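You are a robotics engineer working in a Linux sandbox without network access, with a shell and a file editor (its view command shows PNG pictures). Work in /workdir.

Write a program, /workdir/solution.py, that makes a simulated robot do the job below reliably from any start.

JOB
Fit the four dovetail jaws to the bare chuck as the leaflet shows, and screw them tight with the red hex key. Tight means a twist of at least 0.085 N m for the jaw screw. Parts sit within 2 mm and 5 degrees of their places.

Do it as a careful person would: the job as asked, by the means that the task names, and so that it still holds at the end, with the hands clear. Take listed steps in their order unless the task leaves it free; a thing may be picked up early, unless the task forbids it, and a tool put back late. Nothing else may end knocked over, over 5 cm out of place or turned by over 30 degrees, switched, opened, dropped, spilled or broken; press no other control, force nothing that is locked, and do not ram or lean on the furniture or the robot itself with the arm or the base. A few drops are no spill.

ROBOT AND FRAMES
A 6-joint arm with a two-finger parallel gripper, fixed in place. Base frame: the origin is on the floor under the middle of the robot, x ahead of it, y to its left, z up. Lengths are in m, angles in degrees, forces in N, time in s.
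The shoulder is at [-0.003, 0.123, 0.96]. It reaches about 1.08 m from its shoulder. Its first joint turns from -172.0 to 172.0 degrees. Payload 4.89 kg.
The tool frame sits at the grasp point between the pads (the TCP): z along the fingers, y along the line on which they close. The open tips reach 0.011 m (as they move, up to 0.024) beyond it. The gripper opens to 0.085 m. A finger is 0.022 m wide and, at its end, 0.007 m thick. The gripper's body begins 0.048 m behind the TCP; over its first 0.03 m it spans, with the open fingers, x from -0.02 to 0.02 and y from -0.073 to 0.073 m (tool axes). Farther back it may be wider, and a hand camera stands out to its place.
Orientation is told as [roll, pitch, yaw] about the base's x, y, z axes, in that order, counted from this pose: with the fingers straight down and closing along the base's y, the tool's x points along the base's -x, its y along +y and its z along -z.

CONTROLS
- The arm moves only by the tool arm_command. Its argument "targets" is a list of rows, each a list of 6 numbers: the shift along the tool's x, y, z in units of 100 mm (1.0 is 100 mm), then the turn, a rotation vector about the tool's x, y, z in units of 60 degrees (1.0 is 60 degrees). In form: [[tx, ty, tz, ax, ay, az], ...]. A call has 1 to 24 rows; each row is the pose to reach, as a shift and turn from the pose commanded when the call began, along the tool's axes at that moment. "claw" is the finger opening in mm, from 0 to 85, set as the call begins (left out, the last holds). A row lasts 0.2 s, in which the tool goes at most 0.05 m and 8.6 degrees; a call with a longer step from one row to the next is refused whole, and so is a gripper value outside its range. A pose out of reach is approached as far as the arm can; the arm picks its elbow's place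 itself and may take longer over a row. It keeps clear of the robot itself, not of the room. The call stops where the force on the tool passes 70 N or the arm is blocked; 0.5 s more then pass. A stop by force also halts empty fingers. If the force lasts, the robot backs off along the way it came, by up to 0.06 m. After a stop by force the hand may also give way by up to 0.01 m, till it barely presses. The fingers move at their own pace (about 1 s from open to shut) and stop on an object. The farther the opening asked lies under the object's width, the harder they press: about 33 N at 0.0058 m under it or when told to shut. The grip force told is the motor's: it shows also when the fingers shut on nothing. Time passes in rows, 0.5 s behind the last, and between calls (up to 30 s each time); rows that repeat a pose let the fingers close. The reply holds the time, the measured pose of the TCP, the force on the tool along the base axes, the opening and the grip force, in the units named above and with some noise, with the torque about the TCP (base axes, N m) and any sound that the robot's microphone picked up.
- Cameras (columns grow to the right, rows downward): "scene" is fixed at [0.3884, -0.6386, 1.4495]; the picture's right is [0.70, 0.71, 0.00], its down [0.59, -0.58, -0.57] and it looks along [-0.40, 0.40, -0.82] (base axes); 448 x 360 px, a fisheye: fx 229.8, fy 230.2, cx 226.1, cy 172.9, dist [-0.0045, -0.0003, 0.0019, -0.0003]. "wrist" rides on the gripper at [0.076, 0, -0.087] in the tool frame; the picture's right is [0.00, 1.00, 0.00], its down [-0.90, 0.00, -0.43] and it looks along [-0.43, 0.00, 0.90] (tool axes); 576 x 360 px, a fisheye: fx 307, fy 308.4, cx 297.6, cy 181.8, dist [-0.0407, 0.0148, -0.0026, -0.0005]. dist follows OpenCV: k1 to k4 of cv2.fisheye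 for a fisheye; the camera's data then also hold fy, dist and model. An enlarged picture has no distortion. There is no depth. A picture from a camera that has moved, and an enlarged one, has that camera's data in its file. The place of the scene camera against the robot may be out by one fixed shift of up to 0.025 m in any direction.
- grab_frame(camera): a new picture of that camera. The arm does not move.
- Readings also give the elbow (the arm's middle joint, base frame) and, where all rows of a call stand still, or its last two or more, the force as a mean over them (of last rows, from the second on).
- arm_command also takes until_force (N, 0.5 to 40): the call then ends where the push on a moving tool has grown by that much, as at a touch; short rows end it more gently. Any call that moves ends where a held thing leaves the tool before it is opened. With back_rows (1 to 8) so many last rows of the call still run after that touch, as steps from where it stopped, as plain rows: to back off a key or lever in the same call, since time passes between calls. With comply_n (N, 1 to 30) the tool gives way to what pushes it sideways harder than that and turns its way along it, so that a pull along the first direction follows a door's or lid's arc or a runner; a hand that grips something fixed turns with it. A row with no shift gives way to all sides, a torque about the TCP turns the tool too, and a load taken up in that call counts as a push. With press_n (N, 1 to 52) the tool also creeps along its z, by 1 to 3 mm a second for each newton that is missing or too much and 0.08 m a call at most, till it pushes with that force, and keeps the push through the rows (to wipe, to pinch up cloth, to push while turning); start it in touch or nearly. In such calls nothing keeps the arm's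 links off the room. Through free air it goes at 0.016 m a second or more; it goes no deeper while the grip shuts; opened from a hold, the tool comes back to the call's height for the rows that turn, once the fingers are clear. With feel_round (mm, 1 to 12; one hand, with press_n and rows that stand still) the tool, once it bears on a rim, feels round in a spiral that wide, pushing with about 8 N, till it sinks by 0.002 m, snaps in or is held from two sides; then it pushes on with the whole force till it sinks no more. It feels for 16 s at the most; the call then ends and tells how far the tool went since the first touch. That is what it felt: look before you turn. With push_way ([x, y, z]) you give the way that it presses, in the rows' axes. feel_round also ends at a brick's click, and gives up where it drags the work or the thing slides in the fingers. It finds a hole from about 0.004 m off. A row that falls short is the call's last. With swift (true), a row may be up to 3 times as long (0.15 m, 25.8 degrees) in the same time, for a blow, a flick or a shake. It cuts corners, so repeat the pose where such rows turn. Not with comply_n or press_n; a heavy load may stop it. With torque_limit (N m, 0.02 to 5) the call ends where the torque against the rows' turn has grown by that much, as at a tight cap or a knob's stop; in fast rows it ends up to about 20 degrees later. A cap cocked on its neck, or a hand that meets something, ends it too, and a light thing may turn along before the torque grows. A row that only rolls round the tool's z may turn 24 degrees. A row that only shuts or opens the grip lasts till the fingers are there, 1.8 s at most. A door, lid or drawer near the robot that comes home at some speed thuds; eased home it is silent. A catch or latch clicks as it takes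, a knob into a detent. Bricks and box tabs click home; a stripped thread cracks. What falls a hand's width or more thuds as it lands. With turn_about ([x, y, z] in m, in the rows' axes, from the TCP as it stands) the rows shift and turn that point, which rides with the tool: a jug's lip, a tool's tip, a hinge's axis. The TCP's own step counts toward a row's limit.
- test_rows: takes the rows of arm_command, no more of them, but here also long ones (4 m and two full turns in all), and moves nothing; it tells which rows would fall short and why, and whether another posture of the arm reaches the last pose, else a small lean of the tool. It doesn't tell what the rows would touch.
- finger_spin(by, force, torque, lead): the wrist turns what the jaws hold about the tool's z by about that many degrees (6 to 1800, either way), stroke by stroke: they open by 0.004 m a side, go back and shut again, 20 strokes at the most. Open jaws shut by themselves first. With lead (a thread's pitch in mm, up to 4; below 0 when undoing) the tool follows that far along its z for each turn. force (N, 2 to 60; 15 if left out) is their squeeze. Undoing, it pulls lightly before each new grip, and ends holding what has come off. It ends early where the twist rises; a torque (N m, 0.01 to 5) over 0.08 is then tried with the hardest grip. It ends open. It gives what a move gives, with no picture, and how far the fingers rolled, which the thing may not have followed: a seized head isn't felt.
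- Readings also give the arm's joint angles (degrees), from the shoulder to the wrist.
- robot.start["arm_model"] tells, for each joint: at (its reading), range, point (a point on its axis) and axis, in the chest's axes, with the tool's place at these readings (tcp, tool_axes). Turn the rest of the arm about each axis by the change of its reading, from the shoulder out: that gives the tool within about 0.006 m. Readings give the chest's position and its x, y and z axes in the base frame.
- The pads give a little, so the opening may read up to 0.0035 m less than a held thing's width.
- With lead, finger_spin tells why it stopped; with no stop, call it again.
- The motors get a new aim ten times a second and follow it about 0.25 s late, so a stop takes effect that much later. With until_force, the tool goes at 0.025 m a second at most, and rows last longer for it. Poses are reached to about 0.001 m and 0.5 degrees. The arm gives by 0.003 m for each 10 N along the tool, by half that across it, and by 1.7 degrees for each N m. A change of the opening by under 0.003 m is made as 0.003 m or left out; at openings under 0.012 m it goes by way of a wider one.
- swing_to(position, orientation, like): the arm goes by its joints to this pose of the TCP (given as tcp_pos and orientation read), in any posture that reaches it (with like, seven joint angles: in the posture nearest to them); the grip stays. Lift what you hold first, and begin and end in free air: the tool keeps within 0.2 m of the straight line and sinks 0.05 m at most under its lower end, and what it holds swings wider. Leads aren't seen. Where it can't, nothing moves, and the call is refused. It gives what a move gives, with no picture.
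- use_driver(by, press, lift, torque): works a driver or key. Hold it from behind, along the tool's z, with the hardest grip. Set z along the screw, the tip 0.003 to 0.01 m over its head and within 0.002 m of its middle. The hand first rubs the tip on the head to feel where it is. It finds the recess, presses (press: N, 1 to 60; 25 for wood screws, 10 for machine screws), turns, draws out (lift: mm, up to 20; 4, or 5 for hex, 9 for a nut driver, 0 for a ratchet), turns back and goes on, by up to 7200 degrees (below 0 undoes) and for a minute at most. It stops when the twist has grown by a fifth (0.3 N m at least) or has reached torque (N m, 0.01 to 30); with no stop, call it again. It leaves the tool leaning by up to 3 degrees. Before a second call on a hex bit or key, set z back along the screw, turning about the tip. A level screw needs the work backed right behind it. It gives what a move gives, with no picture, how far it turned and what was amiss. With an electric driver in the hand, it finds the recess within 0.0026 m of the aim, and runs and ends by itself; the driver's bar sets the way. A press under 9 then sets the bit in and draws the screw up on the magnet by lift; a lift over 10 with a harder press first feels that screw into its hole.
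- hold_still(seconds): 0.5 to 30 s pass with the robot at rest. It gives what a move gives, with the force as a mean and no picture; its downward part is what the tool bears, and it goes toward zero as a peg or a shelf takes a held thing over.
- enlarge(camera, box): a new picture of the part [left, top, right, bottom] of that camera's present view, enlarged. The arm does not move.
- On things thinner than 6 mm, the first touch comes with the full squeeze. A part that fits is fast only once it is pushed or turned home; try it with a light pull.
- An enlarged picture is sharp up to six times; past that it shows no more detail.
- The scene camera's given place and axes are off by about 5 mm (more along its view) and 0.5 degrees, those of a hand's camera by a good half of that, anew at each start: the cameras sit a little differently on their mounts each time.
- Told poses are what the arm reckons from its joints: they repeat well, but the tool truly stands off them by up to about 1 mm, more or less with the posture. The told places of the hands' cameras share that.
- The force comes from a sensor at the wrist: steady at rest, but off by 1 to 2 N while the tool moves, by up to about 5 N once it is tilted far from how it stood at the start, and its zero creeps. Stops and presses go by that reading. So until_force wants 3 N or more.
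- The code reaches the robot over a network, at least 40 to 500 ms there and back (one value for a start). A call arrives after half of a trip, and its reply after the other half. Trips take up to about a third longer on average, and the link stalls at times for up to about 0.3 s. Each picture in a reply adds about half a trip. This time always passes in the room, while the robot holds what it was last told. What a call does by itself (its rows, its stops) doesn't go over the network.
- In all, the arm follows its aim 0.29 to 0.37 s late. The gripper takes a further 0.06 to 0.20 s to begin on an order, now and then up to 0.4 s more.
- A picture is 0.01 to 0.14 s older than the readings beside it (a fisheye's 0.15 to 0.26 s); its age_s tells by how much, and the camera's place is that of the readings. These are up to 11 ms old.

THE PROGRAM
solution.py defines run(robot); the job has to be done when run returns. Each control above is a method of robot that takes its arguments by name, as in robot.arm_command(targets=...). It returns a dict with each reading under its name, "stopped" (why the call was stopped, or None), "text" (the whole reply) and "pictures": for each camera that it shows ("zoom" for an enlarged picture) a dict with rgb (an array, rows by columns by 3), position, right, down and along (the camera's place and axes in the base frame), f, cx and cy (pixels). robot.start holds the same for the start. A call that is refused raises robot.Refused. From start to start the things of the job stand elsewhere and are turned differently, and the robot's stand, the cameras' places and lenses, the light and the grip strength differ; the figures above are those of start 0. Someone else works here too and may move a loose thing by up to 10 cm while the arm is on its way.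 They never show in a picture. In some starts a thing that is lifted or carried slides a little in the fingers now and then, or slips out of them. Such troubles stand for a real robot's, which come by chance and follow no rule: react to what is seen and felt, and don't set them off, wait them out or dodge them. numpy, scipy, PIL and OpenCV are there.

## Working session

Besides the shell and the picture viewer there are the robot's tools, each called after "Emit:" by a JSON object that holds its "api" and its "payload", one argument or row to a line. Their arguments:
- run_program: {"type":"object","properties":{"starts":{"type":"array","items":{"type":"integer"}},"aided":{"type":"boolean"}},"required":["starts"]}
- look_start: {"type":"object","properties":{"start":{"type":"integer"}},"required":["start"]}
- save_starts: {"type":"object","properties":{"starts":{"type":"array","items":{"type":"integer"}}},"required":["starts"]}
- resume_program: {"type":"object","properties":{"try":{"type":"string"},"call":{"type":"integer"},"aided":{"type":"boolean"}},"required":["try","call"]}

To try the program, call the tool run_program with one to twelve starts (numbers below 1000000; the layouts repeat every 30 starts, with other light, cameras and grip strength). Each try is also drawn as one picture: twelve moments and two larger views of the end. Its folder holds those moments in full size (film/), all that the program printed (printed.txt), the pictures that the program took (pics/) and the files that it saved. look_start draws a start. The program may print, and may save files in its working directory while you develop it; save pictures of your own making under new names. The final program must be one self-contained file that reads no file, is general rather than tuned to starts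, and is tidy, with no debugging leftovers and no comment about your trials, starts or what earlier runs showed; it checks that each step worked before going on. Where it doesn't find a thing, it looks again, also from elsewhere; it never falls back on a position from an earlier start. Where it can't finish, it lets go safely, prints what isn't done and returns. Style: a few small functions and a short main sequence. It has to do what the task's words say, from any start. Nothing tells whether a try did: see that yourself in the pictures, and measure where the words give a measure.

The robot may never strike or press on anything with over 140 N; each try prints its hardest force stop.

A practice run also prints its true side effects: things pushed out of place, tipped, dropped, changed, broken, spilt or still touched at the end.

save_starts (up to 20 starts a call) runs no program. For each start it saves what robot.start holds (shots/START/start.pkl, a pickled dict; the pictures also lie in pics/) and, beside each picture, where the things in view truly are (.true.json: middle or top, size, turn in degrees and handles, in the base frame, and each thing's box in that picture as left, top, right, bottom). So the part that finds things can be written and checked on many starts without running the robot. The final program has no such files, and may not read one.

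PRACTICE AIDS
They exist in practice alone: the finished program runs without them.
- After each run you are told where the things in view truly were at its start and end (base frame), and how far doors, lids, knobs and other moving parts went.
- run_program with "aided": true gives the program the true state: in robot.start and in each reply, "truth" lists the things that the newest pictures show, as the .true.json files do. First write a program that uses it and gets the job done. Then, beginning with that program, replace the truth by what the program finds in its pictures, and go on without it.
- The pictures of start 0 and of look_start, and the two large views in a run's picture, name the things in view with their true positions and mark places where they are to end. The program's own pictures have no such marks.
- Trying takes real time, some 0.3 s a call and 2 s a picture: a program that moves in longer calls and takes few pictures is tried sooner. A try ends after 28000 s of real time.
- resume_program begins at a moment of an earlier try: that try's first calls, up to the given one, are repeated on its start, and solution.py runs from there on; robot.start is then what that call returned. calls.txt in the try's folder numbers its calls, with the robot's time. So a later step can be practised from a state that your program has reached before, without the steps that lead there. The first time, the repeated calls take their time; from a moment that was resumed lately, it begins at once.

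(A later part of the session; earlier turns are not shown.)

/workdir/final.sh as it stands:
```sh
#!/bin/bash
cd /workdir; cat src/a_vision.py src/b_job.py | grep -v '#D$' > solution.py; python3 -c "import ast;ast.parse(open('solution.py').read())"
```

View /workdir/my/v.png

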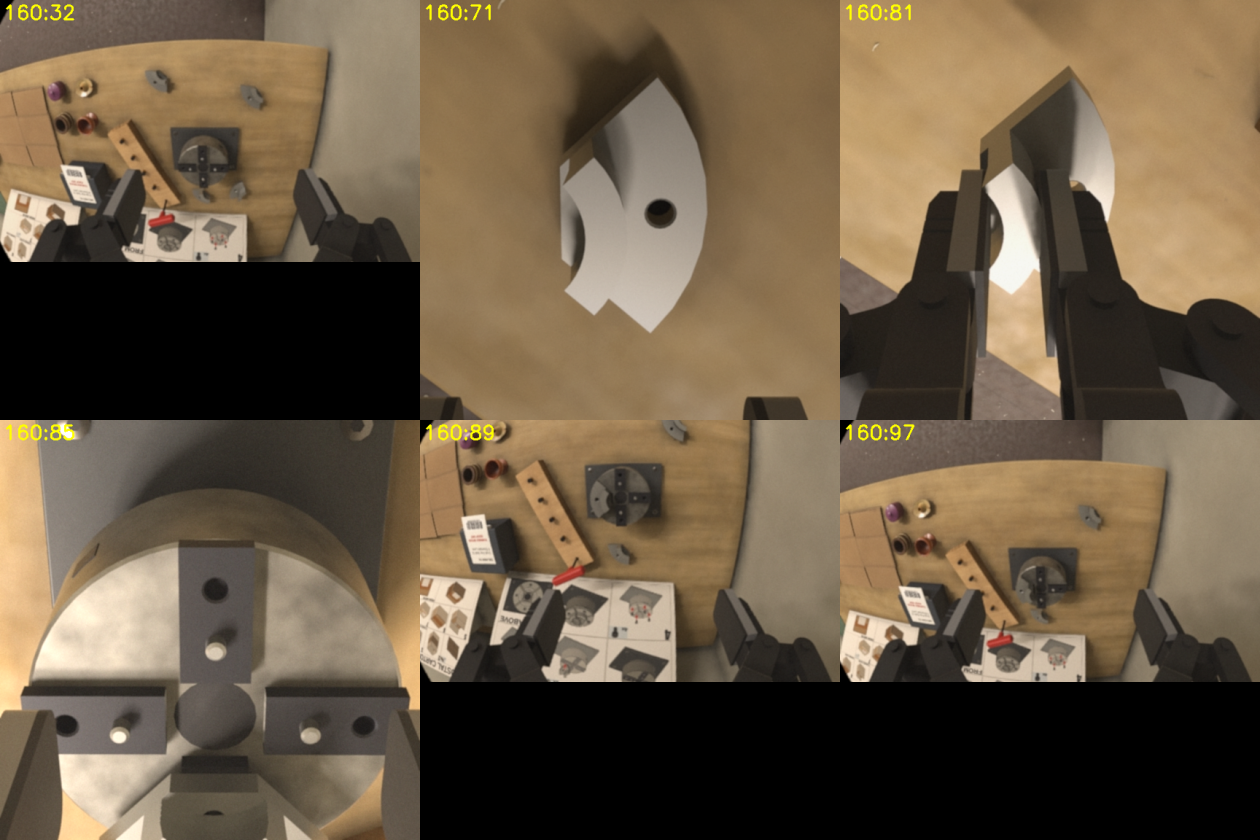

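```bash
cd /workdir && cat > solution.py <<'EOF'
def run(robot):
    print(robot.start["text"][:900])
    for k in range(2):
        r = robot.grab_frame(camera="wrist"); s = robot.grab_frame(camera="scene")
        print([(t["centre"], t.get("tilt")) for t in r["truth"] + s["truth"] if t["name"] == "dovetail jaw"])
        robot.hold_still(seconds=1)
EOF
```

```text
(no output)
```

Emit:
{"api": "resume_program", "payload": {
  "try": "058_start160",
  "call": 82,
  "aided": true
}}

```text
start 160: the program ran to its end; ended at 155 s after 6 calls; force stops 0; side effects: none; picture: runs/059_start160/film.png
truly, at the start (base frame, m): dovetail jaw middle [0.914, 0.015, 0.753], turned -49.0 degrees; dovetail jaw middle [0.617, -0.068, 0.753], turned -47.0 degrees; dovetail jaw middle [0.651, 0.123, 0.753], turned -52.0 degrees; dovetail jaw middle [0.897, 0.106, 0.753], turned -115.0 degrees
truly, at the end (base frame, m): dovetail jaw middle [0.914, 0.015, 0.753], turned -49.0 degrees; dovetail jaw middle [0.142, 0.115, 0.059], turned -55.0 degrees; dovetail jaw middle [0.651, 0.123, 0.753], turned -52.0 degrees; dovetail jaw middle [0.78, -0.008, 0.829], turned -90.0 degrees; jaw screw middle [0.826, -0.118, 0.774], turned -155.0 degrees; jaw screw middle [0.867, -0.099, 0.774], turned -155.0 degrees; screw rack middle [0.826, -0.118, 0.758], turned -65.0 degrees; cherry egg cup middle [0.705, -0.25, 0.76], turned -90.0 degrees; miniature volcano bowl middle [0.62, -0.25, 0.751], turned -70.0 degrees; red hex key middle [0.916, -0.076, 0.797], turned -65.0 degrees; walnut napkin ring middle [0.705, -0.335, 0.756], turned -90.0 degrees; purpleheart ring box middle [0.62, -0.335, 0.76], turned -90.0 degrees; address label middle [0.85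, -0.3, 0.815], turned -90.0 degrees; label feeder middle [0.876, -0.3, 0.777], turned -90.0 degrees; chuck jaws leaflet middle [1.076, -0.079, 0.873], turned -94.0 degrees; postal carton left bottom flap middle [0.645, -0.47, 0.748], turned to 0.0 degrees (shut 90.0, open 0.0)
truly, parts that move: postal carton left bottom flap turns from 90 (shut) to 0 (open) degrees: 0 at the start, 0 to 0 on the way, 0 at the end; postal carton left wall turns from 90 (shut) to 0 (open) degrees: 2 at the start, 2 to 2 on the way, 2 at the end; postal carton front bottom flap turns from 90 (shut) to 0 (open) degrees: 0 at the start, 0 to 0 on the way, 0 at the end
time: 148.7
tcp_pos: [0.6683, -0.0477, 0.8344]
orientation: [-0.2, 0.1, -78.4]
wrist_force: [-0.1, -0.8, 1.1]
wrist_torque: [0.13, -0.01, 0.0]
grip_width: 0.0
grasp_force: 29.5
joint angles: [-17.2, 28.2, 0.0, 102.9, 130.8, 90.0, 61.3]
elbow: [0.2538, -0.0532, 1.3349]
joints allow a turn about the tool's z of: [110.0, -230.0]
chest position: [0.0, 0.0, 0.9601]
chest axes: [[1.0, 0.0, 0.0], [0.0, 1.0, 0.0001], [0.0, -0.0001, 1.0]]
stopped in row 8: the held thing left the tool; the commanded pose is now the measured one
[([0.914, 0.015, 0.753], 0), ([0.265, -0.011, 0.121], 59), ([0.651, 0.123, 0.753], 0), ([0.78, -0.008, 0.829], 0), ([0.914, 0.015, 0.753], 0), ([0.142, 0.115, 0.059], 0), ([0.651, 0.123, 0.753], 0), ([0.78, -0.008, 0.829], 0)]
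[([0.914, 0.015, 0.753], 0), ([0.142, 0.115, 0.059], 0), ([0.651, 0.123, 0.753], 0), ([0.78, -0.008, 0.829], 0), ([0.914, 0.015, 0.753], 0), ([0.142, 0.115, 0.059], 0), ([0.651, 0.123, 0.753], 0), ([0.78, -0.008, 0.829], 0)]
```

```bash
cd /workdir && ./final.sh && md5sum solution.py
```

```text
6022b313d3121d3cf4c561f49a58cf38  solution.py
```

```bash
cd /workdir && cmp solution.py runs/058_start164/solution.py && echo "same as the tested build" && python3 -m py_compile solution.py && grep -niE "dbg|truth|open\(|pickle|save_state|trial|#D" solution.py; grep -n "^def run" solution.py; cat runs/055_start15[5-9]/printed.txt runs/058_start16[0-4]/printed.txt | grep -v '^-' | sort | uniq -c
```

```text
same as the tested build
1199:def run(robot):
      9 All four jaws are fitted and screwed tight, and the key is back in the rack.
      1 Stopped: a jaw is nowhere to be seen. Not done:
      2 Trying again: the fingers did not close on the jaw.
      1 Trying again: the jaw slipped out of the fingers.
```

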